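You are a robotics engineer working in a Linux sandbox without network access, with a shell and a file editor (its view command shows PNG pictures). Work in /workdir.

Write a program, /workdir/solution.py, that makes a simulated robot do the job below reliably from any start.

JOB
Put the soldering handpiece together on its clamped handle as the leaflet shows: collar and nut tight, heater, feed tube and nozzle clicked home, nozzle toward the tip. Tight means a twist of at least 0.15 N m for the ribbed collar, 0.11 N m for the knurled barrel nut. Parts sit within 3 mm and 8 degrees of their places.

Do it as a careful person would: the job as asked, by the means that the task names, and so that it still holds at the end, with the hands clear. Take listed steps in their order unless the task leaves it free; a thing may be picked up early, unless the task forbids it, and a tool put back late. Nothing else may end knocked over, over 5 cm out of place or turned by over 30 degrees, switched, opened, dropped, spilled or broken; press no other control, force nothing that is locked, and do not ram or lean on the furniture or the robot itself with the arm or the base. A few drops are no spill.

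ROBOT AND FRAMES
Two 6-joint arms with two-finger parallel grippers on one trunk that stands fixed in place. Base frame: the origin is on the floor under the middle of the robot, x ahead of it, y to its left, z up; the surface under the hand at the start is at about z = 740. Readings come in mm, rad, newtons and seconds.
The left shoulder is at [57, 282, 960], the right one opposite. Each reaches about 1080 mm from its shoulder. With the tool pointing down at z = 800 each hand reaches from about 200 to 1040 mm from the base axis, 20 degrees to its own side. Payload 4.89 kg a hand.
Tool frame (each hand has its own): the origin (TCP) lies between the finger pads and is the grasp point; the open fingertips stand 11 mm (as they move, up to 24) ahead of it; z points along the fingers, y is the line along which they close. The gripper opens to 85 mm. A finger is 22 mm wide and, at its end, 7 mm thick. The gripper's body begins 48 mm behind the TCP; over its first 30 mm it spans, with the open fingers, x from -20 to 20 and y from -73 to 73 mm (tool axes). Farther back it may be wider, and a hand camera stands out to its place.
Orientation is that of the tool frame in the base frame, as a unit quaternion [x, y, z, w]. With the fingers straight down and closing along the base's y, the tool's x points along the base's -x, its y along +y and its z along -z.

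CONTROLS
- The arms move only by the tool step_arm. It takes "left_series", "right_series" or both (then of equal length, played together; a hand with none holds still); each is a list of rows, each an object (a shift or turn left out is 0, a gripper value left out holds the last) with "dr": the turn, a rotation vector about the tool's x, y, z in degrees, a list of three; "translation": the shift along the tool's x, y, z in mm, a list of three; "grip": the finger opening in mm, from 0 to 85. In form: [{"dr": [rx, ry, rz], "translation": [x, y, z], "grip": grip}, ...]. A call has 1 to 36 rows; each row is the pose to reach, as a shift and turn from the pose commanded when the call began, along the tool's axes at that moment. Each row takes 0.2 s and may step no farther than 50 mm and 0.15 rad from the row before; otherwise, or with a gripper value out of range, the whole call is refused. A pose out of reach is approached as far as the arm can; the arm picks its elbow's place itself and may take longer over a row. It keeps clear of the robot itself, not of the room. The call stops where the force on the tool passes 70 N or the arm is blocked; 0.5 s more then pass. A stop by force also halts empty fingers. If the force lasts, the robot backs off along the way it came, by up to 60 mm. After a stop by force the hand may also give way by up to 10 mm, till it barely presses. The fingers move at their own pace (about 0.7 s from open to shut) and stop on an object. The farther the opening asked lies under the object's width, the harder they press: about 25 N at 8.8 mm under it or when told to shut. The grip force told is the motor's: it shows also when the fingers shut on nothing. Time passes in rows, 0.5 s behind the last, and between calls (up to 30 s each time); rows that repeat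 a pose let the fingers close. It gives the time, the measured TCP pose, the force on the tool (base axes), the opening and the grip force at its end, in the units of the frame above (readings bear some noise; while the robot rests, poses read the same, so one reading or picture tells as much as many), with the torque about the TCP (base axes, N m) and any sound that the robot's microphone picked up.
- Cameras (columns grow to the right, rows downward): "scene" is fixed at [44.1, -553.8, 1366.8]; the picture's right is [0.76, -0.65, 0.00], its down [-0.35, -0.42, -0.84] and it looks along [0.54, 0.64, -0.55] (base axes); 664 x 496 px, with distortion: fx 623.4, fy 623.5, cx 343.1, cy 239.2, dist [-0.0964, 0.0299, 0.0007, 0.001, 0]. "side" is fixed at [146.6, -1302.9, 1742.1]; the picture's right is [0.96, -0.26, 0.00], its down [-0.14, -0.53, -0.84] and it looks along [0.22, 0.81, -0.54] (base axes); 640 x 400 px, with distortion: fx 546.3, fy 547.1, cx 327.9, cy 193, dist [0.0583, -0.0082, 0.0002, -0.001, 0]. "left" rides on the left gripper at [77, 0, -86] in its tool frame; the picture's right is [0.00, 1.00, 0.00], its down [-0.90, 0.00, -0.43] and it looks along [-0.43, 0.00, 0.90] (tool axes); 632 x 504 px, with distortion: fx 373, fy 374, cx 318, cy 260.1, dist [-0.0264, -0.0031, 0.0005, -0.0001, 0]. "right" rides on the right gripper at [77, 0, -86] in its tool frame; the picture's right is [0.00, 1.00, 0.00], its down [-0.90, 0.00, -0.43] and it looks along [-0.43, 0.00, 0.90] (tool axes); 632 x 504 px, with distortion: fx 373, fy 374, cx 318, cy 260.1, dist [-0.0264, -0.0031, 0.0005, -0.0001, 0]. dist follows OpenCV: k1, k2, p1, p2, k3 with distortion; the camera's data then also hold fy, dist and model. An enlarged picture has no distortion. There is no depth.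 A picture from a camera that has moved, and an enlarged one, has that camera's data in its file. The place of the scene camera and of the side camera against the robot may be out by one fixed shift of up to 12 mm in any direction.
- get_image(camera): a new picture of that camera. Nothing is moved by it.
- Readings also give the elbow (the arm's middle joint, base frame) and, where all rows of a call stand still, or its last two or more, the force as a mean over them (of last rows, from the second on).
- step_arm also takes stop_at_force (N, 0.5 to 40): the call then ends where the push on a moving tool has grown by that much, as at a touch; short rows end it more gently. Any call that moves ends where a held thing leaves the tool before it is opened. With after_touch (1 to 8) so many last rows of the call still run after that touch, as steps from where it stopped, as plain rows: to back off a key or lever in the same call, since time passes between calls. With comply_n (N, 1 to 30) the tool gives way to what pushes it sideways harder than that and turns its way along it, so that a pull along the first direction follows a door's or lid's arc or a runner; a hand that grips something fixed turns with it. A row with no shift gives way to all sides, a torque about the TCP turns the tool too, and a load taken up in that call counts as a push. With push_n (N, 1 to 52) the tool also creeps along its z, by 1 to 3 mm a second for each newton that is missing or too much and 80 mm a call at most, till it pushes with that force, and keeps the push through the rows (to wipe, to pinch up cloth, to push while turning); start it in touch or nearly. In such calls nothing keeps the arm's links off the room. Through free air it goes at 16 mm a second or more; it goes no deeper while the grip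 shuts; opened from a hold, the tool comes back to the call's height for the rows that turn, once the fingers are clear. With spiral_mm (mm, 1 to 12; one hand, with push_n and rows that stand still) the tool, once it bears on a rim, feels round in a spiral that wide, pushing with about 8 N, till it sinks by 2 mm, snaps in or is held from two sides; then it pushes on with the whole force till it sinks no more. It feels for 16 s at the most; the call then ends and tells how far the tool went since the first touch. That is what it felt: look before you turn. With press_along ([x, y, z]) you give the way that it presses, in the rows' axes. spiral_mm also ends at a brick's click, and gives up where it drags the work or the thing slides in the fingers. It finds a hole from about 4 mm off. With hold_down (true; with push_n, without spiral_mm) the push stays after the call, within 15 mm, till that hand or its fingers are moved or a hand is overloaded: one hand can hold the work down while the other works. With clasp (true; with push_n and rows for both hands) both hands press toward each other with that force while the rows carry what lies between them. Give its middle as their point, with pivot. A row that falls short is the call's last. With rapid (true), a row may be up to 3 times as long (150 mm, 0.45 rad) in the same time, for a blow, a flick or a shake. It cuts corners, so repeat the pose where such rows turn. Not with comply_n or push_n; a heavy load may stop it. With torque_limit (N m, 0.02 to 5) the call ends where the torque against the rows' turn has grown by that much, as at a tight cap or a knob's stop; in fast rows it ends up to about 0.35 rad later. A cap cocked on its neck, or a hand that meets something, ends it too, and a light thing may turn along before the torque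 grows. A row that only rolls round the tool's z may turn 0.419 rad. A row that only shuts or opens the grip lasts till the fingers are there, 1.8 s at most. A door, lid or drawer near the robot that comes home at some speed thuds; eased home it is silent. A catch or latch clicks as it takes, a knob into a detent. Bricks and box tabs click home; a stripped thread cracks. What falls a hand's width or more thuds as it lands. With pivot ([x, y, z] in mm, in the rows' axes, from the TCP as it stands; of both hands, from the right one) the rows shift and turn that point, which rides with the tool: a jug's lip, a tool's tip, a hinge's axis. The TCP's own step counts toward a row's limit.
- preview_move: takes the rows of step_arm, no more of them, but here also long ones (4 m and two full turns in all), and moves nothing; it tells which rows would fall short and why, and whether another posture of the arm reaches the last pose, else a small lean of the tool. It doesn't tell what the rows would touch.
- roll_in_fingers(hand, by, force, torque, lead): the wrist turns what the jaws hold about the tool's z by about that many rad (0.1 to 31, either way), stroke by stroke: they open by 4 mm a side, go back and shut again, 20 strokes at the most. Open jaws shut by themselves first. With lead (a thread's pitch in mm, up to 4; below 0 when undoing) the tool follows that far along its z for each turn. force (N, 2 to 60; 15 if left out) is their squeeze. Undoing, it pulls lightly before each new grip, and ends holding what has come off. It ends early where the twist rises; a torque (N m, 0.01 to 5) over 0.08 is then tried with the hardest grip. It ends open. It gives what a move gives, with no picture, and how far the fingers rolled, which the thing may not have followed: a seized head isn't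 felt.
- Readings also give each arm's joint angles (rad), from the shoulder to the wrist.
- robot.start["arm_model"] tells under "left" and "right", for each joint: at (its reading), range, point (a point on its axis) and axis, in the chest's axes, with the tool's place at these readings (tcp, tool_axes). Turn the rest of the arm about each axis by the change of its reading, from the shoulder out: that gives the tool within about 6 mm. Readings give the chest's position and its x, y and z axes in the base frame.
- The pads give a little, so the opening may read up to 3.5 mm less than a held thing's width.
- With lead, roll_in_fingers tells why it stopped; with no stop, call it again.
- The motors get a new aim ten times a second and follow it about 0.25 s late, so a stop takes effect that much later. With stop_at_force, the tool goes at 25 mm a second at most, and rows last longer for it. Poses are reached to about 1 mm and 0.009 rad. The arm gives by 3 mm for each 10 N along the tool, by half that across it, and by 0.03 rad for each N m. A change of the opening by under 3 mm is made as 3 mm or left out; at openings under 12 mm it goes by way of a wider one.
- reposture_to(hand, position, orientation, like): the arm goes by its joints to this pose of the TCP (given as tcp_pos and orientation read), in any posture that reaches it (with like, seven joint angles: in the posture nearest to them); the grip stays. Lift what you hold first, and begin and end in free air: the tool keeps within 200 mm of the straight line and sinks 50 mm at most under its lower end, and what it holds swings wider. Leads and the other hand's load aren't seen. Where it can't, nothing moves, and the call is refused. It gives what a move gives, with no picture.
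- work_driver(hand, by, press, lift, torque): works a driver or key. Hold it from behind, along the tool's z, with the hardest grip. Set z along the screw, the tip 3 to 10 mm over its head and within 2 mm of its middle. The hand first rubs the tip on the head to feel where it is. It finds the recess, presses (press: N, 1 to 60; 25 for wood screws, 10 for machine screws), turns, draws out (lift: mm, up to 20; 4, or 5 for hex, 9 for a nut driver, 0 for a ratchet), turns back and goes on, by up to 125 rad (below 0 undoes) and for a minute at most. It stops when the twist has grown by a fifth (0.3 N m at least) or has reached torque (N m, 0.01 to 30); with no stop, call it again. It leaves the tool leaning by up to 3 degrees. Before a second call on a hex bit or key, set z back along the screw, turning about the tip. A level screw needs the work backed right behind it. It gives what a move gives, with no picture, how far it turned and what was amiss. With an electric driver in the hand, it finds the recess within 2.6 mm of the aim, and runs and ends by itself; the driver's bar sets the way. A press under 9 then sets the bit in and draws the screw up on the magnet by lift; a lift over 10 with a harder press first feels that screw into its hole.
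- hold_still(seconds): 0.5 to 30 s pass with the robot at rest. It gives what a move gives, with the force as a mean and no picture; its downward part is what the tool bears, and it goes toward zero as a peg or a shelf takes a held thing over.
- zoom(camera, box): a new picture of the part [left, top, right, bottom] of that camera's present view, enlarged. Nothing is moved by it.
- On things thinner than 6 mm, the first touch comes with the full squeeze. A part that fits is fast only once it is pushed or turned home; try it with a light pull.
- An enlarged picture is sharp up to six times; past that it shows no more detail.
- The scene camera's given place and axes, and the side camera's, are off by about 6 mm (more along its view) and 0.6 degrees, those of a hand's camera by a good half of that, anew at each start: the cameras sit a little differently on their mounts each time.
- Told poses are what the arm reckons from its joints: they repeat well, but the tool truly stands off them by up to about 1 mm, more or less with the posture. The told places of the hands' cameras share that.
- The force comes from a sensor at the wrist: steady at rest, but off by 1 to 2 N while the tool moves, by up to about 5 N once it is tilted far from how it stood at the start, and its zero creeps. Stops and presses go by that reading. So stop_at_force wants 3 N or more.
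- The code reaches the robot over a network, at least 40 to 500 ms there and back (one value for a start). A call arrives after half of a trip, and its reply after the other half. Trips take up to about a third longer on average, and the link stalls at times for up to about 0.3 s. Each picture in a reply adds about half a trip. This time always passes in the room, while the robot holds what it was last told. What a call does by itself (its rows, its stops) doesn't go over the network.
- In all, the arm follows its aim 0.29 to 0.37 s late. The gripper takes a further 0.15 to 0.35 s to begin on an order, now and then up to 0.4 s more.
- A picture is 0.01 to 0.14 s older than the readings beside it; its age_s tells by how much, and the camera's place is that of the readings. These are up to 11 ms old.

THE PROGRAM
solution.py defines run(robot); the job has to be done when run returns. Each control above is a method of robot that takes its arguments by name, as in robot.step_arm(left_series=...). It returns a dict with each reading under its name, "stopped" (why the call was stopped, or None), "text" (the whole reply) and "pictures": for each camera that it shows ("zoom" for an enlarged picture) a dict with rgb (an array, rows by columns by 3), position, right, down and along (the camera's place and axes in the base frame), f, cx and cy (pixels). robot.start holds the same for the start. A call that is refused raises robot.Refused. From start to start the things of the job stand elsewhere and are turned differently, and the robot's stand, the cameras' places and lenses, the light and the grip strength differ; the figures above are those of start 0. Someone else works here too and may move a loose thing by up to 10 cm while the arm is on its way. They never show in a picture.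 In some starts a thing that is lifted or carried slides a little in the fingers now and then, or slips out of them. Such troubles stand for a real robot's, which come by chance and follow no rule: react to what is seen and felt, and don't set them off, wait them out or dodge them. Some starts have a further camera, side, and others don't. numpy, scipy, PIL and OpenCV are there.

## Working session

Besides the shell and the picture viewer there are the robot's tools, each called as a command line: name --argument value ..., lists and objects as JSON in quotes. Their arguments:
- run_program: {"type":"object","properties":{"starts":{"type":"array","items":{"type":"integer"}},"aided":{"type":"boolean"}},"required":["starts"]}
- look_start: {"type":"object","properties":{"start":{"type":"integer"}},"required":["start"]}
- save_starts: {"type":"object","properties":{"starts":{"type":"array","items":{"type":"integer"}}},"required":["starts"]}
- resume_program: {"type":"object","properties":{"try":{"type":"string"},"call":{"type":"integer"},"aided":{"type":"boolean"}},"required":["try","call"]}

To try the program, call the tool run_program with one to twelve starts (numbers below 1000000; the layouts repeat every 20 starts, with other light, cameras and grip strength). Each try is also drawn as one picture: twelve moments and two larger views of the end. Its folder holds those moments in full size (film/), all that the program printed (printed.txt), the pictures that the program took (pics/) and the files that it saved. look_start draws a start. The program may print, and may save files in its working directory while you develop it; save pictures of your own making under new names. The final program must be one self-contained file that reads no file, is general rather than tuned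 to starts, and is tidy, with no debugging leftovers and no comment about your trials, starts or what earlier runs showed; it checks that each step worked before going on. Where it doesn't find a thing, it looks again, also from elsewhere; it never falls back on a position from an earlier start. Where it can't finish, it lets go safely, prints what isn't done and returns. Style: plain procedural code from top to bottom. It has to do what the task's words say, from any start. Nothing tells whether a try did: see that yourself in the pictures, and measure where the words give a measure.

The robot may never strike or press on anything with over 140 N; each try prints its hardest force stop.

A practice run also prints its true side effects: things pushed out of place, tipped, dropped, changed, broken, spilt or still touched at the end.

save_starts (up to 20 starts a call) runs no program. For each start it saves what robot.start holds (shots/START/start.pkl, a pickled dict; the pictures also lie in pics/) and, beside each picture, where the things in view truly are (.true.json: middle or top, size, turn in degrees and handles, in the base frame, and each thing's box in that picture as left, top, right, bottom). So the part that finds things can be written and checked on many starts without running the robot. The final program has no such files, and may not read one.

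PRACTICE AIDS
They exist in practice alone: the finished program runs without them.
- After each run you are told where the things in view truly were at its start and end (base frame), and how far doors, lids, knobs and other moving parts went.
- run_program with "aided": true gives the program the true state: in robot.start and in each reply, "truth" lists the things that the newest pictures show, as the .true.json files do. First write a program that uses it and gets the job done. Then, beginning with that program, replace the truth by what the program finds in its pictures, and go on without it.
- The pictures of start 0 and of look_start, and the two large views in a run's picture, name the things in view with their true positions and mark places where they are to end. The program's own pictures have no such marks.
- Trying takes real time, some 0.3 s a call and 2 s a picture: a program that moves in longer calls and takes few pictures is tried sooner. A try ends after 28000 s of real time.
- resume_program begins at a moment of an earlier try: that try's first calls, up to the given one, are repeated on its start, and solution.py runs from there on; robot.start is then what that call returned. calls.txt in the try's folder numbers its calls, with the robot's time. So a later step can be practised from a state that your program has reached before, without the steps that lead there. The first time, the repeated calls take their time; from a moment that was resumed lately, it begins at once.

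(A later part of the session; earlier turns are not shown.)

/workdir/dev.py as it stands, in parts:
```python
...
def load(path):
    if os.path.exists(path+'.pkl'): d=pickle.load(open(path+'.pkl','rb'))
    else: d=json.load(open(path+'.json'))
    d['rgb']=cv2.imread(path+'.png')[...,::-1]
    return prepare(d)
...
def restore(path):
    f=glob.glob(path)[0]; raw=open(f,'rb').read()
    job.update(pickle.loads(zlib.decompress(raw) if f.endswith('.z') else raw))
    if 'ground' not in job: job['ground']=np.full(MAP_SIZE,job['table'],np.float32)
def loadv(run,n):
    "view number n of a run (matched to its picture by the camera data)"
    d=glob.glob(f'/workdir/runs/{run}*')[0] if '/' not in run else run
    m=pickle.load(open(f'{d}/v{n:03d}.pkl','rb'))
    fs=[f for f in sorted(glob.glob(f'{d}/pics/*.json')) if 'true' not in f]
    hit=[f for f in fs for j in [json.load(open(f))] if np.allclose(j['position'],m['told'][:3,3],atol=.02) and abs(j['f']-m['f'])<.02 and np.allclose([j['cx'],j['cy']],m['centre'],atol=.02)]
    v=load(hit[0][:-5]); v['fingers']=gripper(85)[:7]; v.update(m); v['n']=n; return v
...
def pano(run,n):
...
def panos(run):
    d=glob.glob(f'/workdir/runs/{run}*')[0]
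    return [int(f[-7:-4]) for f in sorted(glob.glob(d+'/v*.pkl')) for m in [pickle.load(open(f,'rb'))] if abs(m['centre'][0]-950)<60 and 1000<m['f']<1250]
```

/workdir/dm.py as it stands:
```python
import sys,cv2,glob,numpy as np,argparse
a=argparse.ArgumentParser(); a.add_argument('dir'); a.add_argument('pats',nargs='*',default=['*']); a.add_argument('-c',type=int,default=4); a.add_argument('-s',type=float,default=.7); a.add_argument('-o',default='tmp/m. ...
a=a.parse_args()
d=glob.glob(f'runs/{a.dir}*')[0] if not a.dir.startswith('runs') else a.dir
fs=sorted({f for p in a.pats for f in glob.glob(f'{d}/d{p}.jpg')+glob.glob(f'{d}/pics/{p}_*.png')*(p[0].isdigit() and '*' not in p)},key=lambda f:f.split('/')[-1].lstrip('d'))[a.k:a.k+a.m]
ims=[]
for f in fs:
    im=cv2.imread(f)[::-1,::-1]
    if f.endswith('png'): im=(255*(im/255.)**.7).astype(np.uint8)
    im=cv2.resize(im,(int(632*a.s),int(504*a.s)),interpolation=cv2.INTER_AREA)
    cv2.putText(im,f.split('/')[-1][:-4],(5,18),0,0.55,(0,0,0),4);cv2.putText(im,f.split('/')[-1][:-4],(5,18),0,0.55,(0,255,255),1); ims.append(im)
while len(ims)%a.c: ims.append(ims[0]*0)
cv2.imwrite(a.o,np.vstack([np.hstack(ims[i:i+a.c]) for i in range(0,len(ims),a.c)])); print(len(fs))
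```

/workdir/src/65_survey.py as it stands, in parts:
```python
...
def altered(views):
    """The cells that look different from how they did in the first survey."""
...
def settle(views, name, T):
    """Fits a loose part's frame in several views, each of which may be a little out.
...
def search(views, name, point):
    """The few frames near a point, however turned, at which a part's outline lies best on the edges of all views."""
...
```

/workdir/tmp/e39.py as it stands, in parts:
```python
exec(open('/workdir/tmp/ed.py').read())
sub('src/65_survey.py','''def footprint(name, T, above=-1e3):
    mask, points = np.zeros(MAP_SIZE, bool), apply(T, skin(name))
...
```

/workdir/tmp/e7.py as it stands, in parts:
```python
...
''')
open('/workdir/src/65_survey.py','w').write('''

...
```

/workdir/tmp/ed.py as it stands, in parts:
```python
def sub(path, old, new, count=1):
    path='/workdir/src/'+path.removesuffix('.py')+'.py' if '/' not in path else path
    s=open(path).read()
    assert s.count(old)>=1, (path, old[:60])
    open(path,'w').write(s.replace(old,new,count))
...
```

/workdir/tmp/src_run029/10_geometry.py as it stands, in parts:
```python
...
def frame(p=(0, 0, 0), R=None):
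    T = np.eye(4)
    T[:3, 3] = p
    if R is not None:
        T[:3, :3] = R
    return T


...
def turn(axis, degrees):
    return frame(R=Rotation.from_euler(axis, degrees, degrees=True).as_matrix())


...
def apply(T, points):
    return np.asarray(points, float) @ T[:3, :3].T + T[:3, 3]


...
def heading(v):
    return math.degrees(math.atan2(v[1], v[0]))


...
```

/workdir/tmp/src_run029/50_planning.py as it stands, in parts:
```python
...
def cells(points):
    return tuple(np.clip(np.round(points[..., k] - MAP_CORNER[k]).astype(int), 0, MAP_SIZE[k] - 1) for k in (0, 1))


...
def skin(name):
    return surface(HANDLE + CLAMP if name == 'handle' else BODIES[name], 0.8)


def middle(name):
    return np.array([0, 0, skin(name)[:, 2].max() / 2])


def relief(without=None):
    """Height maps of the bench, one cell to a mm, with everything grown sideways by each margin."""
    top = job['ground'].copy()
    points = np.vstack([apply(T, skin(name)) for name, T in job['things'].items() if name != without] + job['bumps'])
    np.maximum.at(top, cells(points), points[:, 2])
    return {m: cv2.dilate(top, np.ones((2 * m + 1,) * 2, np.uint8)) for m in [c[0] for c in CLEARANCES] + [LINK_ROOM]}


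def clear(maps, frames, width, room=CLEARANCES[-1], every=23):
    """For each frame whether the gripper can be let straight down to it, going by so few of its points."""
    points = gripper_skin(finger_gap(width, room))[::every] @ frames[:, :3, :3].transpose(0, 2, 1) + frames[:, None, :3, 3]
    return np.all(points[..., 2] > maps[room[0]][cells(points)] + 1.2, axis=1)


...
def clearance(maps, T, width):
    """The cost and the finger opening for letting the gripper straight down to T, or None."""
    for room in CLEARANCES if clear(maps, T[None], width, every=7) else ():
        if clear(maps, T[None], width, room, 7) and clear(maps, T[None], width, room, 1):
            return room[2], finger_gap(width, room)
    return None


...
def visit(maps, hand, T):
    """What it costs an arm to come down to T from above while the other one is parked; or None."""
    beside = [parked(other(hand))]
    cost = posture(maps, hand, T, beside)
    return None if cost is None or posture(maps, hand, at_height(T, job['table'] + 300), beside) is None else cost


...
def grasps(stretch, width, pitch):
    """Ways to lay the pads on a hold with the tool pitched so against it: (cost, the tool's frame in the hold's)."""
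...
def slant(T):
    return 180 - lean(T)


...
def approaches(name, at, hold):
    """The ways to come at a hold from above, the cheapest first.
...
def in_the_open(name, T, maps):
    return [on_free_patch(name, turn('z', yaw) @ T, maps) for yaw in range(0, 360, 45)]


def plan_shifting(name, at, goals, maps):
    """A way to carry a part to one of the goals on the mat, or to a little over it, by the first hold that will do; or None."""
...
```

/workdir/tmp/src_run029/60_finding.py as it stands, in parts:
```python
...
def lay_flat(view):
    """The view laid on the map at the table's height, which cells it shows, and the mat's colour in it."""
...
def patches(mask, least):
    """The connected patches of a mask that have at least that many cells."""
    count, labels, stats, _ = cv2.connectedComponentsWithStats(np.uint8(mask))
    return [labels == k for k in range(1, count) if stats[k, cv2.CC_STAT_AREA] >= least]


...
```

```bash
cd /workdir && ls runs/030_start122 | grep -v '^d\|^v\|^g' ; cat dev.py; cat tmp/p7.py; cat tmp/q3.py; grep -v '^ *$' runs/030_start122/log.txt | cut -c1-200 | grep -v '^[0-9]* *\(zoom\|get_image\|step_arm\)' | head -120
```

```text
calls.txt
film
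film.png
log.txt
pics
printed.txt
s470_setback_tube.pkl.z
s537_setback_tube.pkl.z
s605_setback_tube.pkl.z
s672_setback_tube.pkl.z
solution.py
import glob,pickle,json,os
for f in sorted(glob.glob('/workdir/src/[0-9]*.py')): exec(compile(open(f).read(),f,'exec'))
np.set_printoptions(precision=2,suppress=True,linewidth=150)
def load(path):
    if os.path.exists(path+'.pkl'): d=pickle.load(open(path+'.pkl','rb'))
    else: d=json.load(open(path+'.json'))
    d['rgb']=cv2.imread(path+'.png')[...,::-1]
    return prepare(d)
def draw(view,items,gamma=.7,up=1):
    im=(255*(view['rgb'][...,::-1]/255.)**gamma).astype(np.uint8).copy()
    if up!=1: im=cv2.resize(im,None,fx=up,fy=up,interpolation=cv2.INTER_CUBIC)
    for k,it in enumerate(items):
        body,T=it[:2]; hid=it[2] if len(it)>2 else ()
        e=outline(body,T,hid); uv,_=edge_pixels(view,e,T)
        for u in uv[in_picture(view,uv)]: cv2.circle(im,tuple(np.round(((u+.5)*up-.5)*16).astype(int)),13,[(0,0,255),(255,0,255),(0,255,255),(255,255,0)][k%4],-1,cv2.LINE_AA,4)
    return im
def sheet(ims,out='tmp/m.png',cols=3,scale=1,rot=True):
    ims=[cv2.resize(i[::-1,::-1] if rot else i,None,fx=scale,fy=scale,interpolation=cv2.INTER_AREA) for i in ims]
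    while len(ims)%cols: ims.append(ims[0]*0)
    cv2.imwrite(out,np.vstack([np.hstack(ims[i:i+cols]) for i in range(0,len(ims),cols)]))
def section(view,T,rmax,z0,z1,s=12,gamma=.6):
    "image on the plane through the body's axis that faces the camera, with mm ticks"
    e=inv(T)[:3,3]; a=math.atan2(e[1],e[0])+math.pi/2
    r,z=np.meshgrid(np.arange(-rmax,rmax,1/s),np.arange(z1,z0,-1/s))
    P=np.stack([r*math.cos(a),r*math.sin(a),z],-1)
    im=sample(view['rgb'],pixels(view,apply(T,P)))[...,::-1]
    im=(255*(im/255.)**gamma).astype(np.uint8).copy()
    for zz in range(int(z0)+1,int(z1)):
        y=int(round((z1-zz)*s)); cv2.line(im,(0,y),(14 if zz%5==0 else 6,y),(0,0,255),1)
        if zz%5==0: cv2.putText(im,str(zz),(15,y+4),0,.4,(0,0,255),1)
    return im
def restore(path):
    f=glob.glob(path)[0]; raw=open(f,'rb').read()
    job.update(pickle.loads(zlib.decompress(raw) if f.endswith('.z') else raw))
    if 'ground' not in job: job['ground']=np.full(MAP_SIZE,job['table'],np.float32)
def loadv(run,n):
    "view number n of a run (matched to its picture by the camera data)"
    d=glob.glob(f'/workdir/runs/{run}*')[0] if '/' not in run else run
    m=pickle.load(open(f'{d}/v{n:03d}.pkl','rb'))
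    fs=[f for f in sorted(glob.glob(f'{d}/pics/*.json')) if 'true' not in f]
    hit=[f for f in fs for j in [json.load(open(f))] if np.allclose(j['position'],m['told'][:3,3],atol=.02) and abs(j['f']-m['f'])<.02 and np.allclose([j['cx'],j['cy']],m['centre'],atol=.02)]
    v=load(hit[0][:-5]); v['fingers']=gripper(85)[:7]; v.update(m); v['n']=n; return v
def raw_pic(f):
    d=json.load(open(f)); d['rgb']=cv2.imread(f[:-5]+'.png')[...,::-1]; return d
def pano(run,n):
    "rebuilds the panorama that ended with call n of a run"
    d=glob.glob(f'/workdir/runs/{run}*')[0]; m=pickle.load(open(f'{d}/v{n:03d}.pkl','rb'))
    fs=[f for f in sorted(glob.glob(f'{d}/pics/*.json'),key=lambda f:int(os.path.basename(f).split('_')[0])) if 'true' not in f]
    ks=[k for k,f in enumerate(fs) if 'zoom' not in f and k+9<len(fs) and all('zoom' in g for g in fs[k+1:k+10]) and np.allclose(json.load(open(f))['position'],m['told'][:3,3],atol=.02)]
    k=min(ks,key=lambda k:abs(int(os.path.basename(fs[k]).split('_')[0])-(n-9)))
    queue=[raw_pic(f) for f in fs[k:k+10]]; g=globals(); old=g['act'],g['keep']
    g['act']=lambda c,**a:{'pictures':{x:queue[0] for x in ('zoom','left','right')} if queue else None,'_':queue.pop(0)}
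    g['keep']=lambda v:None
    job['read'][m['hand']+'_gripper_width']=85
    v=panorama(m['hand']); g['act'],g['keep']=old; v['n']=n; return v
def panos(run):
    d=glob.glob(f'/workdir/runs/{run}*')[0]
    return [int(f[-7:-4]) for f in sorted(glob.glob(d+'/v*.pkl')) for m in [pickle.load(open(f,'rb'))] if abs(m['centre'][0]-950)<60 and 1000<m['f']<1250]
exec(open('/workdir/dev.py').read())
import time
for d in sorted(glob.glob('runs/021_start*')):
    restore(d+'/s*_surveyed*'); job['failures']=[]; out=[]; t=time.time()
    for name in PARTS:
        at,maps=job['things'][name],relief(name)
        w=plan_fitting(name,at,maps); k='' if w else '*'
        w=w or plan_staging(name,at,maps)
        out.append(f"{name[:4]}{k} {w['hand'][0]}{w['cost']:.1f}" if w else name+' NONE')
        job['things'][name]=seat(name); job['loose'].remove(name)
    print(d[-2:],' '.join(out),'%.0fs'%(time.time()-t),flush=True)
exec(open('/workdir/dev.py').read())
import sys,time
def desc(w): return '%s c%.1f w%.0f sl %.0f/%.0f op %d/%d ->t%.0f%s'%(w['hand'][0],w['cost'],w['hold']['width'],slant(w['start']@w['grasp']),slant(w['goal']@w['grasp']),w['open_to_take'],w['open_to_leave'],lean(w['goal']),'G' if on_guide(n,w['goal']) else '') if w else 'NONE'
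for s in map(int,sys.argv[1:]):
    n,j=pickle.load(open(f'tmp/stuck{s}.pkl','rb')); job.update(j); job['failures']=[]
    t=time.time(); maps=relief(n); out=[]; T=job['things'][n]
    for _ in range(5):
        w=plan_fitting(n,T,maps)
        if w: out.append(desc(w)); break
        w=plan_staging(n,T,maps); out.append(desc(w))
        if not w: break
        T=w['goal']
    print(s,n,'%.0fs'%(time.time()-t),' | '.join(out),flush=True)
watch right ahead 40 theirs -55 azimuth 50 [0.28 0.31 0.32 0.35 0.53] 27
examine tube 0.05 [ 0.46  0.03 -0.15] [-0.09  0.14 -0.37  0.15 -0.26 -0.  ] over -0.4
watch right ahead 40 theirs -55 azimuth 20 [0.28 0.31 0.32 0.35 0.53] 27
examine tube -0.02 [ 0.7  -0.09 -0.13] [-0.03  0.   -0.25  0.43  0.24  0.  ] over -0.2
examine tube 0.04 [ 0.75 -0.04 -0.18] [-0.1   0.26  0.15  0.63  0.17 -0.  ] over 13.1
examine tube -0.03 [ 0.68 -0.08 -0.2 ] [ 0.04 -0.03 -0.05  0.09 -0.    0.  ] over 26.9
       nozzle [ 626.11 -158.96  771.94] tilt 0 0.72 [ 0.02 -0.14 -0.38 -0.   -0.   -0.78]
       nozzle [ 626.11 -158.96  771.94] tilt 0 0.71 [-0.02 -0.16 -0.4  -0.    0.   -7.47]
       nozzle [ 626.11 -158.96  771.94] tilt 0 0.72 [-0.02 -0.17 -0.32 -0.    0.    5.74]
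found nozzle 0.72 [ 626.08 -159.13  771.94] tilt 0
       tube [ 638.   -112.    779.87] tilt 0 0.31 [0.19 0.27 0.53 0.   0.   0.  ]
       tube [586.    28.   753.17] tilt 90 0.31 [ 0.75  0.86  1.15 -0.3  -0.   -1.81]
       tube [586.    32.   753.17] tilt 90 0.33 [ 0.57 -1.3   1.18  1.28 -0.01 -1.18]
       tube [ 638.   -110.    779.87] tilt 0 0.31 [ 0.18 -1.21  0.54  0.   -0.    0.  ]
       tube [578.    28.   779.87] tilt 0 0.27 [-0.97  0.73  0.34 -0.   -0.   -0.01]
       tube [596.1   18.1  749.41] tilt 79 0.24 [-0.04 -0.38  0.06  0.18 -0.07  0.54]
       tube [596.77  12.17 755.51] tilt 117 0.23 [ 0.24  0.65 -0.83 -0.2  -0.01  0.26]
       tube [595.03  41.9  760.45] tilt 71 0.19 [-0.25  0.07  0.18  0.11 -0.03  0.4 ]
       tube [595.37  28.97 749.86] tilt 103 0.22 [ 0.25 -0.33 -0.44 -0.24  0.01  0.11]
       tube [592.5   55.7  748.25] tilt 82 0.20 [ 0.16 -0.17  0.21 -1.26 -0.12  1.01]
       tube [597.9   51.37 755.42] tilt 84 0.22 [ 0.32 -0.64  0.45  0.49 -0.04 -0.22]
       tube [596.06  17.72 749.69] tilt 101 0.21 [ 0.12  0.13 -0.28 -0.76  0.1  -0.27]
       tube [641.71 -99.81 748.81] tilt 100 0.20 [-0.14 -0.27 -0.53  0.29  0.07  1.06]
       tube [ 641.04 -125.47  747.42] tilt 84 0.18 [ 0.16  0.05 -0.24 -1.16 -0.01 -0.3 ]
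       tube [ 648.98 -109.87  748.62] tilt 81 0.20 [ 0.27  0.22  0.57 -0.72  0.12  0.68]
       tube [ 647.71 -109.34  745.17] tilt 90 0.19 [ 0.17  0.09  0.13 -0.58 -0.1  -0.19]
       tube [ 643.64 -101.81  752.71] tilt 111 0.15 [-0.3  -0.15 -0.29 -0.61 -0.11 -0.12]
       tube [ 649.24 -101.34  749.16] tilt 101 0.21 [ 0.01 -0.06  0.39  1.36 -0.2  -1.19]
       tube [ 649.25 -101.4   748.99] tilt 80 0.19 [ 0.22  0.06  0.2  -0.13  0.01 -0.05]
       nozzle [ 626.08 -159.13  771.94] tilt 0 0.72 [-0.05 -0.11 -0.25 -0.    0.    0.33]
found nozzle 0.72 [ 626.04 -159.24  771.94] tilt 0
       tube [ 638.   -112.    779.87] tilt 0 0.31 [ 0.21  0.23  0.63 -0.   -0.    0.  ]
       tube [576.    24.   779.87] tilt 0 0.35 [-2.47  0.26  0.07 -0.    0.   -0.  ]
       tube [586.    28.   753.17] tilt 90 0.31 [ 0.45  0.54  0.64 -0.78 -0.   -1.62]
       tube [586.    32.   753.17] tilt 90 0.33 [ 0.47 -1.5   1.09  1.26 -0.01 -1.14]
       tube [ 638.   -110.    779.87] tilt 0 0.31 [ 0.19 -1.07  0.59  0.    0.    0.  ]
       tube [556.13  23.66 757.9 ] tilt 103 0.14 [ 0.04  0.19  0.19 -0.23 -0.   -0.26]
       tube [556.27  23.99 758.61] tilt 105 0.13 [ 0.04 -0.05 -0.38  0.12 -0.1  -0.79]
       tube [563.4   28.32 761.47] tilt 69 0.18 [ 0.96 -1.25 -0.01 -0.8   0.33 -1.04]
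       tube [556.47  23.39 758.25] tilt 104 0.17 [-0.04 -0.15  0.11 -0.25 -0.08 -0.93]
       tube [602.2   41.19 751.3 ] tilt 107 0.21 [-0.16 -0.14 -0.1  -1.06 -0.18 -0.06]
       tube [553.87  14.19 748.45] tilt 99 0.19 [-0.    0.22 -0.41 -0.13 -0.01  0.6 ]
       tube [602.04  41.06 751.35] tilt 74 0.21 [-0.16  0.19 -0.29 -0.5  -0.04 -0.37]
       nozzle [ 626.04 -159.24  771.94] tilt 0 0.75 [-0.23  0.39 -0.05 -0.    0.   -0.17]
found nozzle 0.75 [ 625.8  -158.85  771.94] tilt 0
       tube [ 638.   -112.    779.87] tilt 0 0.31 [ 0.3   0.23  0.75  0.   -0.    0.  ]
       tube [576.    24.   779.87] tilt 0 0.35 [-2.47  0.26  0.07 -0.    0.   -0.  ]
       tube [586.    28.   753.17] tilt 90 0.31 [ 0.45  0.54  0.64 -0.78 -0.   -1.62]
       tube [586.    32.   753.17] tilt 90 0.33 [ 0.47 -1.5   1.09  1.26 -0.01 -1.14]
       tube [554.   270.   745.17] tilt 90 0.28 [ 0.16  1.03  0.81 -0.01 -0.26  0.26]
       tube [555.69 269.09 748.61] tilt 81 0.25 [ 0.04  0.2  -0.24 -0.01 -0.02 -0.22]
       tube [555.36 261.69 747.78] tilt 83 0.18 [ 0.21  0.16 -0.52 -0.09  0.69 -0.42]
       tube [552.82 269.43 750.58] tilt 76 0.21 [ 0.07 -0.04 -0.21  0.21 -1.27  1.37]
       tube [555.56 269.23 748.2 ] tilt 82 0.23 [-0.07  0.06  0.04  0.15 -1.18  1.07]
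       tube [552.42 270.43 750.63] tilt 105 0.24 [ 0.19 -0.43 -0.44  0.07 -1.39 -0.18]
       tube [557.09 267.96 745.17] tilt 90 0.20 [-0.04  0.05  0.02  0.06 -0.32 -0.31]
       tube [555.73 269.29 748.82] tilt 99 0.23 [ 0.18 -0.06 -0.07  0.2  -2.12  0.73]
Setback: the tube is not to be seen.
== snap setback_tube call 470 t 1188.1 cpu 77
watch left ahead -40 theirs 54 azimuth -20 [0.3  0.31 0.35 0.49 0.51] 22
examine tube 0.03 [-0.45  0.11 -1.24] [-0.01 -0.11 -0.28  0.14  0.06 -0.  ] over -0.3
watch left ahead -40 theirs 54 azimuth -10 [0.3  0.31 0.35 0.49 0.51] 22
examine tube 0.10 [-0.7   0.03 -0.92] [-0.04  0.18 -0.17  0.72 -0.13 -0.  ] over -0.2
examine tube 0.09 [-0.53  0.02 -0.99] [-0.05 -0.04  0.91  0.03  0.04  0.  ] over 13.9
examine tube 0.05 [-0.62  0.01 -1.04] [-0.09 -0.05  0.34  0.22 -0.06  0.  ] over 27.3
       nozzle [ 625.8  -158.85  771.94] tilt 0 0.71 [ 0.34 -0.16 -0.34 -0.    0.   -0.2 ]
       nozzle [ 625.8  -158.85  771.94] tilt 0 0.71 [ 0.34 -0.18 -0.4  -0.   -0.   -6.54]
       nozzle [ 625.8  -158.85  771.94] tilt 0 0.70 [ 0.32 -0.24 -0.29 -0.    0.    5.6 ]
found nozzle 0.71 [ 626.14 -159.01  771.94] tilt 0
       tube [ 638.   -112.    779.87] tilt 0 0.28 [ 0.19  0.    0.38  0.    0.   -0.  ]
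       tube [ 638.   -110.    779.87] tilt 0 0.28 [ 0.04  0.26  0.06 -0.    0.    0.  ]
       tube [ 606.   -148.    753.17] tilt 90 0.25 [ 0.59 -0.08 -0.62  0.64 -1.08  1.69]
       tube [ 602.   -154.    745.17] tilt 90 0.29 [ 0.45 -0.37  1.09 -0.03  0.03 -0.85]
       tube [610.   248.   779.87] tilt 0 0.23 [ 0.5   0.03 -0.04  0.   -0.   -0.03]
       tube [ 605.65 -157.84  749.91] tilt 103 0.69 [-0.09 -0.37  2.88  0.34 -0.23 -0.73]
       tube [ 605.58 -158.5   750.94] tilt 75 0.64 [ 0.18  0.68  0.39 -0.94  1.02 -0.62]
       tube [ 605.98 -158.1   749.53] tilt 102 0.69 [-0.4  -0.12  3.15  0.89 -1.06  1.12]
       tube [ 605.98 -157.84  750.55] tilt 76 0.64 [-0.1   0.12  0.58 -0.27  0.17  0.93]
       tube [ 605.51 -158.64  750.27] tilt 104 0.69 [ 0.05  0.34  2.55 -0.36  0.45 -0.67]
       tube [ 606.25 -158.17  750.18] tilt 77 0.64 [-0.42  0.41  1.43  0.37 -0.26 -0.72]
       tube [ 605.56 -158.29  750.43] tilt 77 0.64 [ 0.17  0.54  1.15  0.03 -0.04  0.  ]
found tube 0.69 [ 605.56 -158.29  750.43] tilt 103
Setback: there is no room to take the tube.
== snap setback_tube call 537 t 1311.3 cpu 196
watch right ahead 40 theirs -55 azimuth 50 [0.28 0.31 0.32 0.35 0.53] 27
examine tube 0.05 [ 0.44 -0.07 -0.12] [-0.19  0.15 -0.23  0.28  0.06  0.  ] over -0.2
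watch right ahead 40 theirs -55 azimuth 20 [0.28 0.31 0.32 0.35 0.53] 27
examine tube -0.01 [ 0.56  0.07 -0.2 ] [-0.01 -0.05 -0.22 -0.2  -0.14  0.  ] over -0.2
examine tube 0.09 [ 0.63  0.06 -0.14] [-0.08  0.17  0.49  0.52  0.13  0.  ] over 13.5
examine tube -0.03 [ 0.68  0.08 -0.19] [ 0.09 -0.14 -0.07  0.08 -0.06  0.  ] over 26.9
       nozzle [ 626.14 -159.01  771.94] tilt 0 0.73 [-0.02 -0.04 -0.41 -0.   -0.    0.54]
found nozzle 0.73 [ 626.12 -159.05  771.94] tilt 0
       tube [ 638.   -112.    779.87] tilt 0 0.27 [ 0.12 -0.12  0.22  0.    0.    0.  ]
       tube [588.    28.   753.17] tilt 90 0.28 [-1.06  0.72  0.39 -0.96  0.01 -1.4 ]
       tube [586.    32.   753.17] tilt 90 0.31 [ 0.    0.51 -0.97 -0.69  0.   -0.34]
       tube [ 638.   -110.    779.87] tilt 0 0.26 [ 0.03  0.16 -0.02  0.   -0.    0.  ]
       tube [ 602.   -154.    745.17] tilt 90 0.32 [ 0.94 -1.59  0.96  1.4  -1.38  1.72]
       tube [ 605.47 -158.45  749.91] tilt 103 0.69 [ 0.04  0.12  2.85  0.33 -0.22 -0.71]
       tube [ 605.8  -157.79  750.18] tilt 77 0.64 [-0.12 -0.01  1.44  0.34 -0.23 -0.73]
       tube [ 605.4  -159.05  750.25] tilt 104 0.69 [ 0.1   0.67  2.34 -0.5   0.34  1.13]
       tube [ 605.8  -158.79  750.57] tilt 76 0.64 [-0.16  0.89  0.82 -0.28  0.37 -0.71]
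       tube [ 605.8  -157.79  750.19] tilt 77 0.64 [-0.18  0.    1.29  0.09 -0.26  1.02]
       tube [ 605.27 -158.92  750.27] tilt 104 0.69 [ 0.23  0.53  2.49 -0.37  0.46 -0.65]
       tube [ 605.51 -158.39  750.42] tilt 77 0.65 [ 0.12  0.54  1.19 -0.04  0.04 -0.07]
found tube 0.69 [ 605.51 -158.39  750.42] tilt 103
Setback: there is no room to take the tube.
== snap setback_tube call 605 t 1439.9 cpu 310
watch left ahead -40 theirs 54 azimuth -20 [0.3  0.31 0.35 0.49 0.51] 22
examine tube 0.03 [ 0.03  0.09 -1.16] [-0.12 -0.04 -0.14  0.15 -0.07 -0.  ] over -0.1
watch left ahead -40 theirs 54 azimuth -10 [0.3  0.31 0.35 0.49 0.51] 22
examine tube 0.06 [-0.69  0.03 -0.96] [-0.04 -0.29 -0.28 -0.73  0.25  0.  ] over -0.3
examine tube 0.03 [-0.68  0.12 -0.89] [-0.04 -0.27  0.25  0.14  0.09 -0.  ] over 13.3
examine tube 0.02 [-0.41  0.08 -0.99] [ 0.12  0.33 -0.42  0.94  0.03 -0.  ] over 26.6
       nozzle [ 626.12 -159.05  771.94] tilt 0 0.71 [ 0.06 -0.05 -0.5  -0.    0.   -0.13]
       nozzle [ 626.12 -159.05  771.94] tilt 0 0.70 [ 0.05 -0.04 -0.5  -0.    0.   -6.95]
       nozzle [ 626.12 -159.05  771.94] tilt 0 0.69 [ 0.05 -0.15 -0.43 -0.    0.    5.31]
found nozzle 0.71 [ 626.18 -159.1   771.94] tilt 0
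       tube [ 638.   -112.    779.87] tilt 0 0.27 [ 0.15  0.09  0.4   0.    0.   -0.  ]
       tube [ 638.   -110.    779.87] tilt 0 0.25 [ 0.04  0.11 -0.08 -0.   -0.   -0.  ]
       tube [ 602.   -154.    745.17] tilt 90 0.27 [ 0.37 -0.69  0.41  0.32 -0.31  0.69]
```

```bash
cd /workdir && cat > tmp/q5.py <<'EOF'
exec(open('/workdir/dev.py').read())
restore('runs/030_start122/s537*')
print(job.keys()); print({n:(apply(T,middle(n)) if n!='handle' else T[:3,3], heading(T[:3,0])) for n,T in job['things'].items()})
print(job['loose'])
import glob
print(sorted(glob.glob('runs/030_start122/d5[23]*')))
EOF
./py tmp/q5.py; ./py dm.py runs/030_start122 '52*round*' '53*round*' -c 3
```

```text
dict_keys(['aim', 'arm', 'lens', 'mount', 'trim', 'table', 'things', 'loose', 'clicked', 'bumps', 'failures', 'worker', 'held', 'spin', 'ground', 'left_end', 'before', 'haunts', 'origin', 'width', 'gauged', 'read'])
{'handle': (array([560.25,  30.58, 740.07]), 0.35823855046558273), 'heater': (array([560.25,  30.58, 895.07]), 0.35823855046558273), 'bracket': (array([560.25,  30.58, 855.97]), -89.64176144953441), 'collar': (array([560.25,  30.58, 876.17]), 0.35823855046558273), 'spacer': (array([560.25,  30.58, 899.07]), 0.35823855046558273), 'tip': (array([560.25,  30.58, 934.92]), 0.35823855046558273), 'barrel': (array([560.25,  30.58, 916.32]), 0.35823855046558273), 'nut': (array([560.25,  30.58, 891.47]), 0.35823855046558273), 'nozzle': (array([ 626.14, -159.01,  771.94]), 179.1953497892159)}
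['tube', 'nozzle']
['runs/030_start122/d526_round.jpg', 'runs/030_start122/d528_round.jpg', 'runs/030_start122/d530_round.jpg']
3
```

View /workdir/tmp/m.png

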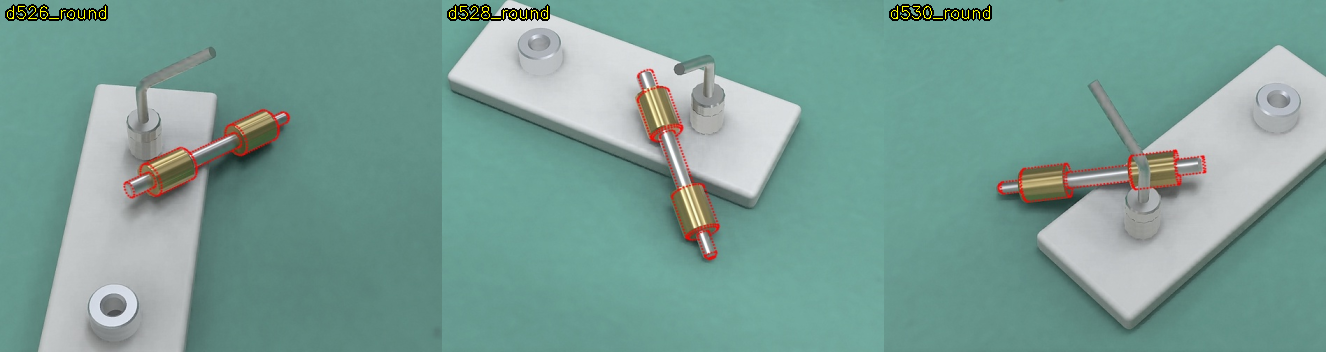

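```bash
cd /workdir && cat > tmp/q5.py <<'EOF'
exec(open('/workdir/dev.py').read())
import time
restore('runs/030_start122/s537*')
views=[loadv('030_start122',n) for n in (526,528,530)]
name='tube'
best = max((settle(views, name, T) for T in search(views, name, np.array([602,-154,745.]))), key=lambda f: f[0])
score, T, _ = max(best, settle(views, name, best[1] @ frame(2 * middle(name)) @ turn('x', 180)), key=lambda f: f[2])
print(score,T)
job['things']['tube']=T; job['failures']=[]
pickle.dump(('tube',{k:v for k,v in job.items() if k not in('robot','before','haunts')}),open('tmp/stuck122.pkl','wb'))
maps=relief('tube')
im=np.clip((maps[2]-740)*4,0,255).astype(np.uint8); im=cv2.cvtColor(im,cv2.COLOR_GRAY2BGR)
im[cells(apply(T,skin('tube')))]=(0,0,255)
c=cells(np.array([[605,-158,0]])); x,y=int(c[0][0]),int(c[1][0])
cv2.imwrite('tmp/m.png',cv2.resize(im[x-100:x+100,y-100:y+100],None,fx=4,fy=4,interpolation=cv2.INTER_NEAREST))
for hold in PARTS[name]['holds']:
    n=0;k=0;v=0
    for cost,start,turned,rough,pitch in approaches(name,T,hold):
        grips, frames = (np.array(column) for column in zip(*grasps(hold['stretch'], hold['width'], pitch)))
        frames=turned@frames
        fits=clear(maps,start@frames,hold['width'])
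        n+=len(frames)
        ok=[G for G in frames[fits] if clearance(maps,start@G,hold['width'])]
        k+=len(ok); 
        if ok: print(hold['stretch'],pitch,len(ok),[h for h in HANDS if visit(maps,h,start@rough) is not None], slant(start@rough))
    print(hold['stretch'],n,k)
EOF
./py tmp/q5.py
```

```text
       tube [ 606.13 -158.13  750.18] tilt 77 0.64 [-0.33  0.39  1.41  0.37 -0.27 -0.72]
       tube [ 605.47 -157.8   749.91] tilt 103 0.69 [ 0.08 -0.4   2.89  0.35 -0.24 -0.73]
       tube [ 605.2  -158.07  750.24] tilt 104 0.69 [ 0.34 -0.17  2.5  -0.34  0.46 -0.88]
       tube [ 605.8  -158.13  750.55] tilt 76 0.64 [-0.04  0.38  0.89 -0.45  0.3   1.12]
       tube [ 605.67 -158.2   750.27] tilt 104 0.69 [-0.09 -0.05  2.55 -0.36  0.45 -0.67]
       tube [ 605.4  -157.33  750.17] tilt 77 0.64 [ 0.33 -0.29  1.38  0.54 -0.39 -0.99]
       tube [ 605.54 -158.24  750.43] tilt 77 0.64 [ 0.2   0.45  1.08  0.01 -0.01 -0.02]
0.6926481128952863 [[   0.17    0.71   -0.69  627.33]
 [   0.16   -0.71   -0.69 -136.29]
 [  -0.97    0.01   -0.23  757.8 ]
 [   0.      0.      0.      1.  ]]
(42, 55) 3703 0
(8.3, 21) 3706 0
(-2, 2.25) 3208 0
```

View /workdir/tmp/m.png

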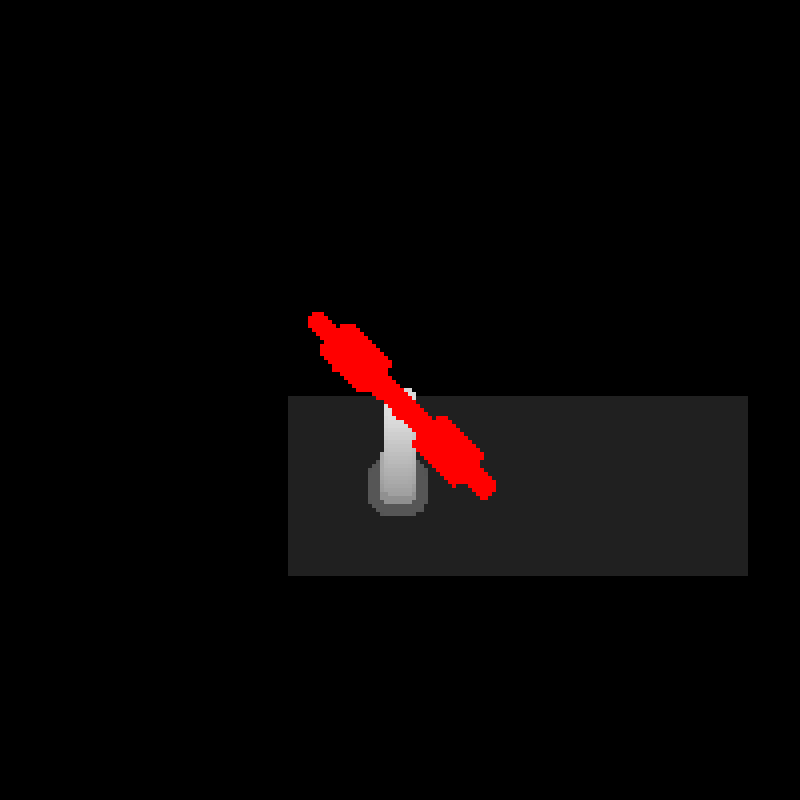

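```bash
cd /workdir && cat > tmp/q6.py <<'EOF'
exec(open('/workdir/dev.py').read())
import time
n,j=pickle.load(open('tmp/stuck122.pkl','rb')); job.update(j)
at=job['things']['nozzle']; maps=relief('nozzle'); t=time.time()
w=plan_shifting('nozzle',at,in_the_open('nozzle',at,maps),maps)
print(time.time()-t, w and (w['hand'],w['cost'],w['hold']['stretch'],slant(w['start']@w['grasp']),w['open_to_take'],w['goal'][:3,3], inv(w['grasp'])[:3,3]))
restore('runs/030_start122/s470*')
ns=panos('030_start122'); print(ns)
views=[pano('030_start122',k) for k in ns[:4]]
for v in views: v.update(zip(('flat','seen','mat'),lay_flat(v)))
ch=altered(views)
im=views[0]['flat'][...,::-1].copy(); im[~views[0]['seen']]=views[1]['flat'][...,::-1][~views[0]['seen']]
im[ch]=im[ch]//2+np.uint8([0,0,127]); h=job['haunts']['tube']; im[h]=im[h]//2+np.uint8([127,0,0])
cv2.imwrite('tmp/m.png',im[100:700,200:1000][::-1,::-1])
print([(p.sum(),np.argwhere(p).mean(0)+MAP_CORNER) for p in patches(ch,1)])
EOF
./py tmp/q6.py
```

```text
4.407007932662964 ('right', np.float64(2.0666630457486463), (6, 13), 10.000075063416745, 21, array([410.  ,  31.  , 740.07]), array([ 6.35, -0.  , 31.76]))
[354, 364, 376, 386, 414, 424, 445, 455, 490, 500, 512, 522, 558, 568, 580, 590, 625, 635, 647, 657]
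[(np.int64(2417), array([402.29,  79.46])), (np.int64(1806), array([ 474.99, -167.24])), (np.int64(719), array([485.78, 231.83])), (np.int64(307), array([541.61,  45.86])), (np.int64(713), array([550.64, 251.75])), (np.int64(1), array([570.,  15.])), (np.int64(396), array([581.65,  37.75])), (np.int64(2496), array([ 606.25, -159.42])), (np.int64(4), array([575.75,   8.5 ])), (np.int64(3), array([575.,  13.])), (np.int64(2371), array([ 617.83, -225.23])), (np.int64(550), array([615.16, 259.36])), (np.int64(254), array([630.61, -87.45])), (np.int64(198), array([ 634.16, -108.7 ])), (np.int64(1361), array([695.37,  72.48]))]
```

View /workdir/tmp/m.png

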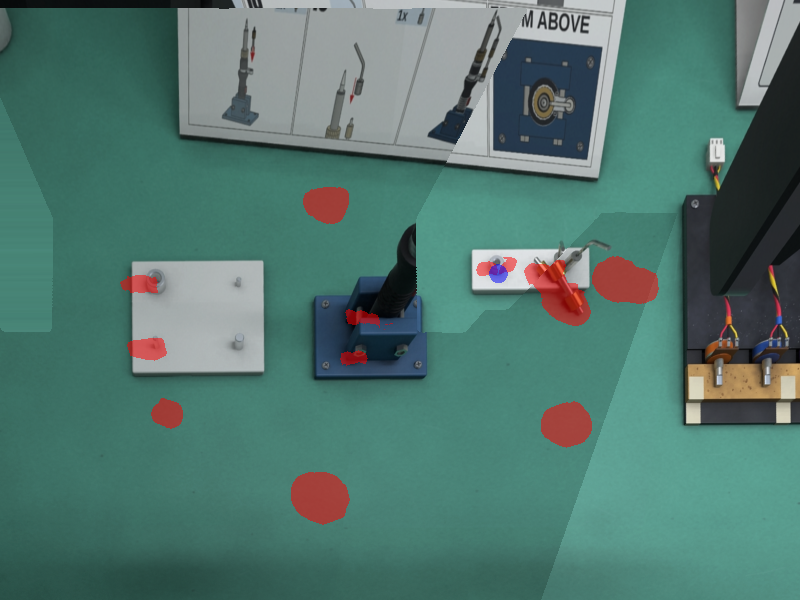

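```bash
cd /workdir && cat > tmp/e40.py <<'EOF'
exec(open('/workdir/tmp/ed.py').read())
sub('65_survey.py' if os.path.exists('/workdir/src/65_survey.py') and False else 'src/65_survey.py','XXXX','XXXX') if False else None
EOF
cat tmp/ed.py; cat tmp/e39.py; cat tmp/b122.py; cat src/30_vision.py
```

```text
def sub(path, old, new, count=1):
    path='/workdir/src/'+path.removesuffix('.py')+'.py' if '/' not in path else path
    s=open(path).read()
    assert s.count(old)>=1, (path, old[:60])
    open(path,'w').write(s.replace(old,new,count))
def cut(path, a, b, new):
    path='/workdir/src/'+path.removesuffix('.py')+'.py' if '/' not in path else path
    s=open(path).read(); i=s.index(a); j=s.index(b,i) if b else len(s)
    open(path,'w').write(s[:i]+new+s[j:])
exec(open('/workdir/tmp/ed.py').read())
sub('src/65_survey.py','''def footprint(name, T, above=-1e3):
    mask, points = np.zeros(MAP_SIZE, bool), apply(T, skin(name))
    mask[cells(points[points[:, 2] > job['table'] + above])] = True
    return mask
''','''def footprint(name, T, low=-math.inf, high=math.inf):
    """The cells that a thing covers between two heights."""
    mask, points = np.zeros(MAP_SIZE, bool), apply(T, skin(name))
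    mask[cells(points[(points[:, 2] > low) & (points[:, 2] < high)])] = True
    return mask


def clash(*parts):
    """Whether two parts, each a name and a frame, take up much the same room."""
    top = min(apply(T, skin(name))[:, 2].max() for name, T in parts)
    first, second = (footprint(name, T, high=top) for name, T in parts)
    return (first & second).sum() > 0.25 * min(first.sum(), second.sum())
''')
sub('src/65_survey.py',"footprint('handle', job['things']['handle'], 12)","footprint('handle', job['things']['handle'], low=job['table'] + 12)")
sub('src/65_survey.py',"""        if score > least and name not in job['things'] and (footprint(name, T) & taken()).sum() < 12:
""","""        known = [part for part in job['things'].items() if part[0] in job['loose']]
        if score > least and name not in job['things'] and not any(clash((name, T), part) for part in known):
""")
def run(robot):
    resume(robot)
    start_log()
    try:
        for name in list(job['loose']):
            install(name)
    except Trouble as trouble:
        print(f'Giving up: {trouble}.')
    free_hands()
    print('Not done: ' + ', '.join(job['loose']) + '.' if job['loose'] else 'The handpiece is assembled.')


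# ---------------------------------------------------------------- pictures and edge fitting

def tones(rgb):
    """A picture smoothed, with its dark parts raised."""
    return cv2.GaussianBlur(cv2.LUT(rgb, np.sqrt(np.arange(6, 262, dtype=np.float32)) * 16), (0, 0), 0.9)


def prepare(raw):
    """A reply's picture as a pinhole view with its told camera frame."""
    rgb = np.ascontiguousarray(raw['rgb'], dtype=np.uint8)
    f, centre = float(raw['f']), np.array([raw['cx'], raw['cy']], float)
    if raw.get('dist') is not None:
        K = np.array([[f, 0, centre[0]], [0, raw.get('fy', f), centre[1]], [0, 0, 1]])
        square = K.copy()
        square[1, 1] = f
        rgb = cv2.undistort(rgb, K, np.array(raw['dist'], float), None, square)
    axes = Rotation.from_matrix(np.array([raw['right'], raw['down'], raw['along']], float).T).as_matrix()
    return {'rgb': rgb, 'tone': tones(rgb), 'f': f, 'centre': centre, 'told': frame(raw['position'], axes)}


def excerpt(view, point, radius):
    """The part of a view that lies round a point."""
    q = apply(inv(view['eye']), point)
    left, top, right, bottom = np.maximum(0, [pixels(view, q) + s * radius * view['f'] / q[2] for s in (-1, 1)]).astype(int).ravel()
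    rgb = view['rgb'][top:bottom, left:right]
    return dict({key: view[key] for key in ('f', 'eye', 'tool', 'fingers')},
                rgb=rgb, tone=tones(rgb), centre=view['centre'] - (left, top))


def pixels(view, points):
    """Pixel places of points given in the camera's frame."""
    return view['centre'] + view['f'] * points[..., :2] / np.maximum(points[..., 2:], 1.0)


def edge_pixels(view, edges, T):
    a = pixels(view, apply(T, edges[:, :3]))
    t = pixels(view, apply(T, edges[:, :3] + 0.05 * edges[:, 3:])) - a
    t /= np.linalg.norm(t, axis=1, keepdims=True) + 1e-9
    return a, np.stack([-t[:, 1], t[:, 0]], 1)


def in_picture(view, uv, border=3):
    rows, cols = view['rgb'].shape[:2]
    return np.all((uv > border) & (uv < (cols - 1 - border, rows - 1 - border)), axis=-1)


def sample(image, uv):
    uv = np.asarray(uv, np.float32)
    if not uv.size:
        return np.zeros(uv.shape[:-1] + image.shape[2:], image.dtype)
    return cv2.remap(image, uv[..., 0], uv[..., 1], cv2.INTER_LINEAR, borderMode=cv2.BORDER_REPLICATE)


def edge_field(view, shrink=1):
    """Two maps that give, per pixel, how clear an edge is and which way it runs."""
    if ('field', shrink) not in view:
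        tone = view['tone']
        if shrink > 1:
            rows, cols = (n // shrink * shrink for n in tone.shape[:2])
            tone = cv2.resize(tone[:rows, :cols], (cols // shrink, rows // shrink), interpolation=cv2.INTER_AREA)
        gx, gy = (cv2.Sobel(tone, cv2.CV_32F, *d, scale=0.125) for d in ((1, 0), (0, 1)))
        xx, yy, xy = (gx * gx).sum(2), (gy * gy).sum(2), (gx * gy).sum(2)
        total = xx + yy + max(2.0, 6 * float(np.percentile(xx + yy, 40))) * shrink
        view['field', shrink] = np.dstack([(xx - yy) / total, 2 * xy / total])
    return view['field', shrink]


def doubled(normals):
    return np.stack([normals[:, 0] ** 2 - normals[:, 1] ** 2, 2 * normals[:, 0] * normals[:, 1]], 1)


def agreement(view, body, T, hiders=()):
    """How well the picture bears out a body's edges: about 0 for chance, 1 at best."""
    edges = contour(body, T, hiders)
    uv, normals = edge_pixels(view, edges, T)
    seen = in_picture(view, uv)
    if seen.sum() < 12:
        return 0.0
    return float((sample(edge_field(view), uv[None, seen])[0] * doubled(normals[seen])).sum() / max(seen.sum(), 40))


def slider(view, edges, T, reach, shrink=2, slack=0.0):
    """A function that gives the edges' agreement with the picture, give or take the slack, for a table of shifts in mm."""
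    uv, normals = edge_pixels(view, edges, T)
    seen = in_picture(view, uv, 0)
    if seen.sum() < 12:
        return lambda shifts: np.zeros(shifts.shape[:2])
    centre = apply(T, edges[seen, :3]).mean(0)
    scale = view['f'] / max(centre[2], 30) / shrink
    n = int(reach * scale) + 2
    cells = np.round((uv[seen] + 0.5) / shrink - 0.5).astype(int)
    lo = cells.min(0)
    cols, rows = (fft.next_fast_len(int(span) + 1 + 2 * n) for span in np.ptp(cells, axis=0))
    stencil = np.zeros((rows, cols, 2), np.float32)
    np.add.at(stencil, (cells[:, 1] - lo[1], cells[:, 0] - lo[0]), doubled(normals[seen]) / max(seen.sum(), 40))
    window = cv2.warpAffine(edge_field(view, shrink), np.float32([[1, 0, n - lo[0]], [0, 1, n - lo[1]]]), (cols, rows),
                            flags=cv2.INTER_NEAREST)
    window, stencil = (fft.fft2(pair.view(np.complex64)[..., 0]) for pair in (window, stencil))
    scores = cv2.dilate(fft.ifft2(window * stencil.conj()).real[:2 * n + 1, :2 * n + 1].copy(), disc(slack * scale))
    return lambda shifts: sample(scores, (pixels(view, centre + shifts) - pixels(view, centre)) / shrink + n)


def slide(view, body, T, reach, hiders=()):
    """Slides a body's outline over the picture, the less the better; gives the best score and frame."""
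    ticks = np.arange(-reach, reach + 0.1, 0.125 if reach < 8 else 0.25)
    shifts = np.dstack(np.meshgrid(ticks, ticks, 0))
    scores = slider(view, contour(body, T, hiders), T, reach)(shifts) - 0.08 * (shifts ** 2).sum(2) / reach ** 2
    return float(scores.max()), frame(shifts.reshape(-1, 3)[scores.argmax()]) @ T


@functools.lru_cache(4000)
def distant_edges(name, way):
    """A thing's edges as seen from far along a way in its own frame."""
    eye = np.array(way) * 450 / np.linalg.norm(way) + middle(name)
    if name == 'handle':
        return outline(HANDLE + CLAMP, frame(-eye), gap=1.8)
    return contour(BODIES[name], frame(-eye), gap=1.5)


def rough_edges(name, T):
    """Much the same as a thing's contour with T leading into the camera's frame, and quicker to get."""
    way = inv(T)[:3, 3] - middle(name)
    return distant_edges(name, tuple(np.round(8 * way / np.linalg.norm(way))))


def sweep(view, name, T, spots, shrink):
    """The agreement of a thing's edges with the picture for each of many nearby shifts of its frame T."""
    into, centre = inv(view['eye']), spots.mean(0)
    at = into @ frame(centre) @ T
    edges = rough_edges(name, at)
    q, steps = np.float32(apply(at, edges[:, :3])).T, np.float32((spots - centre) @ into[:3, :3].T).T
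    scale, origin = np.float32(view['f'] / shrink) / (q[2] + steps[2, :, None]), np.float32((view['centre'] + 0.5) / shrink - 0.5)
    field = cv2.remap(edge_field(view, shrink), (q[0] + steps[0, :, None]) * scale + origin[0],
                      (q[1] + steps[1, :, None]) * scale + origin[1], cv2.INTER_LINEAR)
    return field.reshape(len(spots), -1) @ np.float32(doubled(edge_pixels(view, edges, at)[1])).ravel() / len(edges)


def match_edges(view, edges, T, reach):
    """For each model point the nearest clear edge along its normal, with a weight."""
    uv, normals = edge_pixels(view, edges, T)
    seen = in_picture(view, uv, reach + 2)
    edges, uv, normals = edges[seen], uv[seen], normals[seen]
    if not len(edges):
        return edges, uv, normals, np.zeros(0)
    offsets = np.arange(-reach - 1, reach + 1.01, 0.5)
    line = uv[:, None] + offsets[None, :, None] * normals[:, None]
    along = normals[:, None, ::-1] * (1.5, -1.5)
    tone = sum(sample(view['tone'], line + k * along) for k in (-1, 0, 1)) / 3
    slope = np.linalg.norm(tone[:, 2:] - tone[:, :-2], axis=2)
    mid = slope[:, 1:-1]
    peak = (mid >= slope[:, :-2]) & (mid > slope[:, 2:])
    merit = peak * mid / (mid + 4.0) * np.exp(-0.5 * (offsets[2:-2] / (0.7 * reach)) ** 2)
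    k, i = merit.argmax(1), np.arange(len(edges))
    before, top, after = slope[i, k], slope[i, k + 1], slope[i, k + 2]
    found = offsets[2:-2][k] + 0.25 * (before - after) / np.minimum(before - 2 * top + after, -1e-6)
    good = merit[i, k] > 0
    return edges[good], (uv + found[:, None] * normals)[good], normals[good], (top ** 2 / (top ** 2 + 9.0))[good]


def hits(view, body, T, hiders):
    """How many more of a body's edge points lie right on an edge of the picture than would by chance."""
    model = outline(body, T, hiders, 0.4)
    edges, target, normals, weight = match_edges(view, model, T, 2)
    miss = ((pixels(view, apply(T, edges[:, :3])) - target) * normals).sum(1)
    return weight @ np.exp(-miss ** 2 / 2) - 0.4 * len(model)


def fit(sights, x, spread, prior=None, reaches=(6, 4, 2.5, 2)):
    """Fits the numbers x so that bodies' edges fall on the pictures' edges.

    A sight is (view, body, x -> the body's frame in the camera's, hiders); spread
    tells how far each number is expected to lie from its prior, by default where it begins."""
    x = np.array(x, float)
    first, spread = np.array(x if prior is None else prior), np.array(spread, float)
    for reach in reaches:
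        models = [outline(body, place(x), hiders) for _, body, place, hiders in sights]
        for _ in range(2):
            H, g = np.diag(1 / spread ** 2), (x - first) / spread ** 2
            for (view, _, place, _), model in zip(sights, models):
                T = place(x)
                edges, target, normals, weight = match_edges(view, model, T, reach)
                if len(edges) < 4:
                    continue
                uv = pixels(view, apply(T, edges[:, :3]))
                miss = ((uv - target) * normals).sum(1)
                J = np.stack([((pixels(view, apply(place(x + d), edges[:, :3])) - uv) * normals).sum(1) / 1e-3
                              for d in np.eye(len(x)) * 1e-3], 1)
                weight = weight / (1 + (miss / (0.35 * reach)) ** 2) / 4.0
                H += J.T @ (J * weight[:, None])
                g += J.T @ (miss * weight)
            x -= np.linalg.solve(H, g)
    return x


def likeliest(sights, guesses, reach):
    """Of several guesses at x, the one whose outlines can be slid onto the clearest edges."""
    return max(guesses, key=lambda x: sum(slide(view, body, place(np.array(x, float)), reach, hiders)[0]
                                          for view, body, place, hiders in sights))


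def locate(sights, x, spread, reach):
    """Slides each sight's body into place, then fits x to them all; gives x and each sight's agreement."""
    x, spread, marks = np.array(x, float), np.array(spread, float), []
    for view, body, place, hiders in sights:
        T = place(x)
        edges = outline(body, T, hiders)
        edges = edges[in_picture(view, pixels(view, apply(T, edges[:, :3])))]
        score, found = slide(view, body, T, reach, hiders)
        if len(edges) and score > 0.3:
            middle = edges[:, :3].mean(0)
            marks.append((place, middle, apply(found, middle)))

    def misses(y):
        seen = [(apply(place(y), middle), found) for place, middle, found in marks]
        return np.concatenate([(y - x) / spread] + [(p[:2] - q[:2] * p[2] / q[2]) / 0.3 for p, q in seen])

    y = fit(sights, least_squares(misses, x, loss='soft_l1', f_scale=3).x, spread, prior=x)
    return y, [agreement(view, body, place(y), hiders) for view, body, place, hiders in sights]
```

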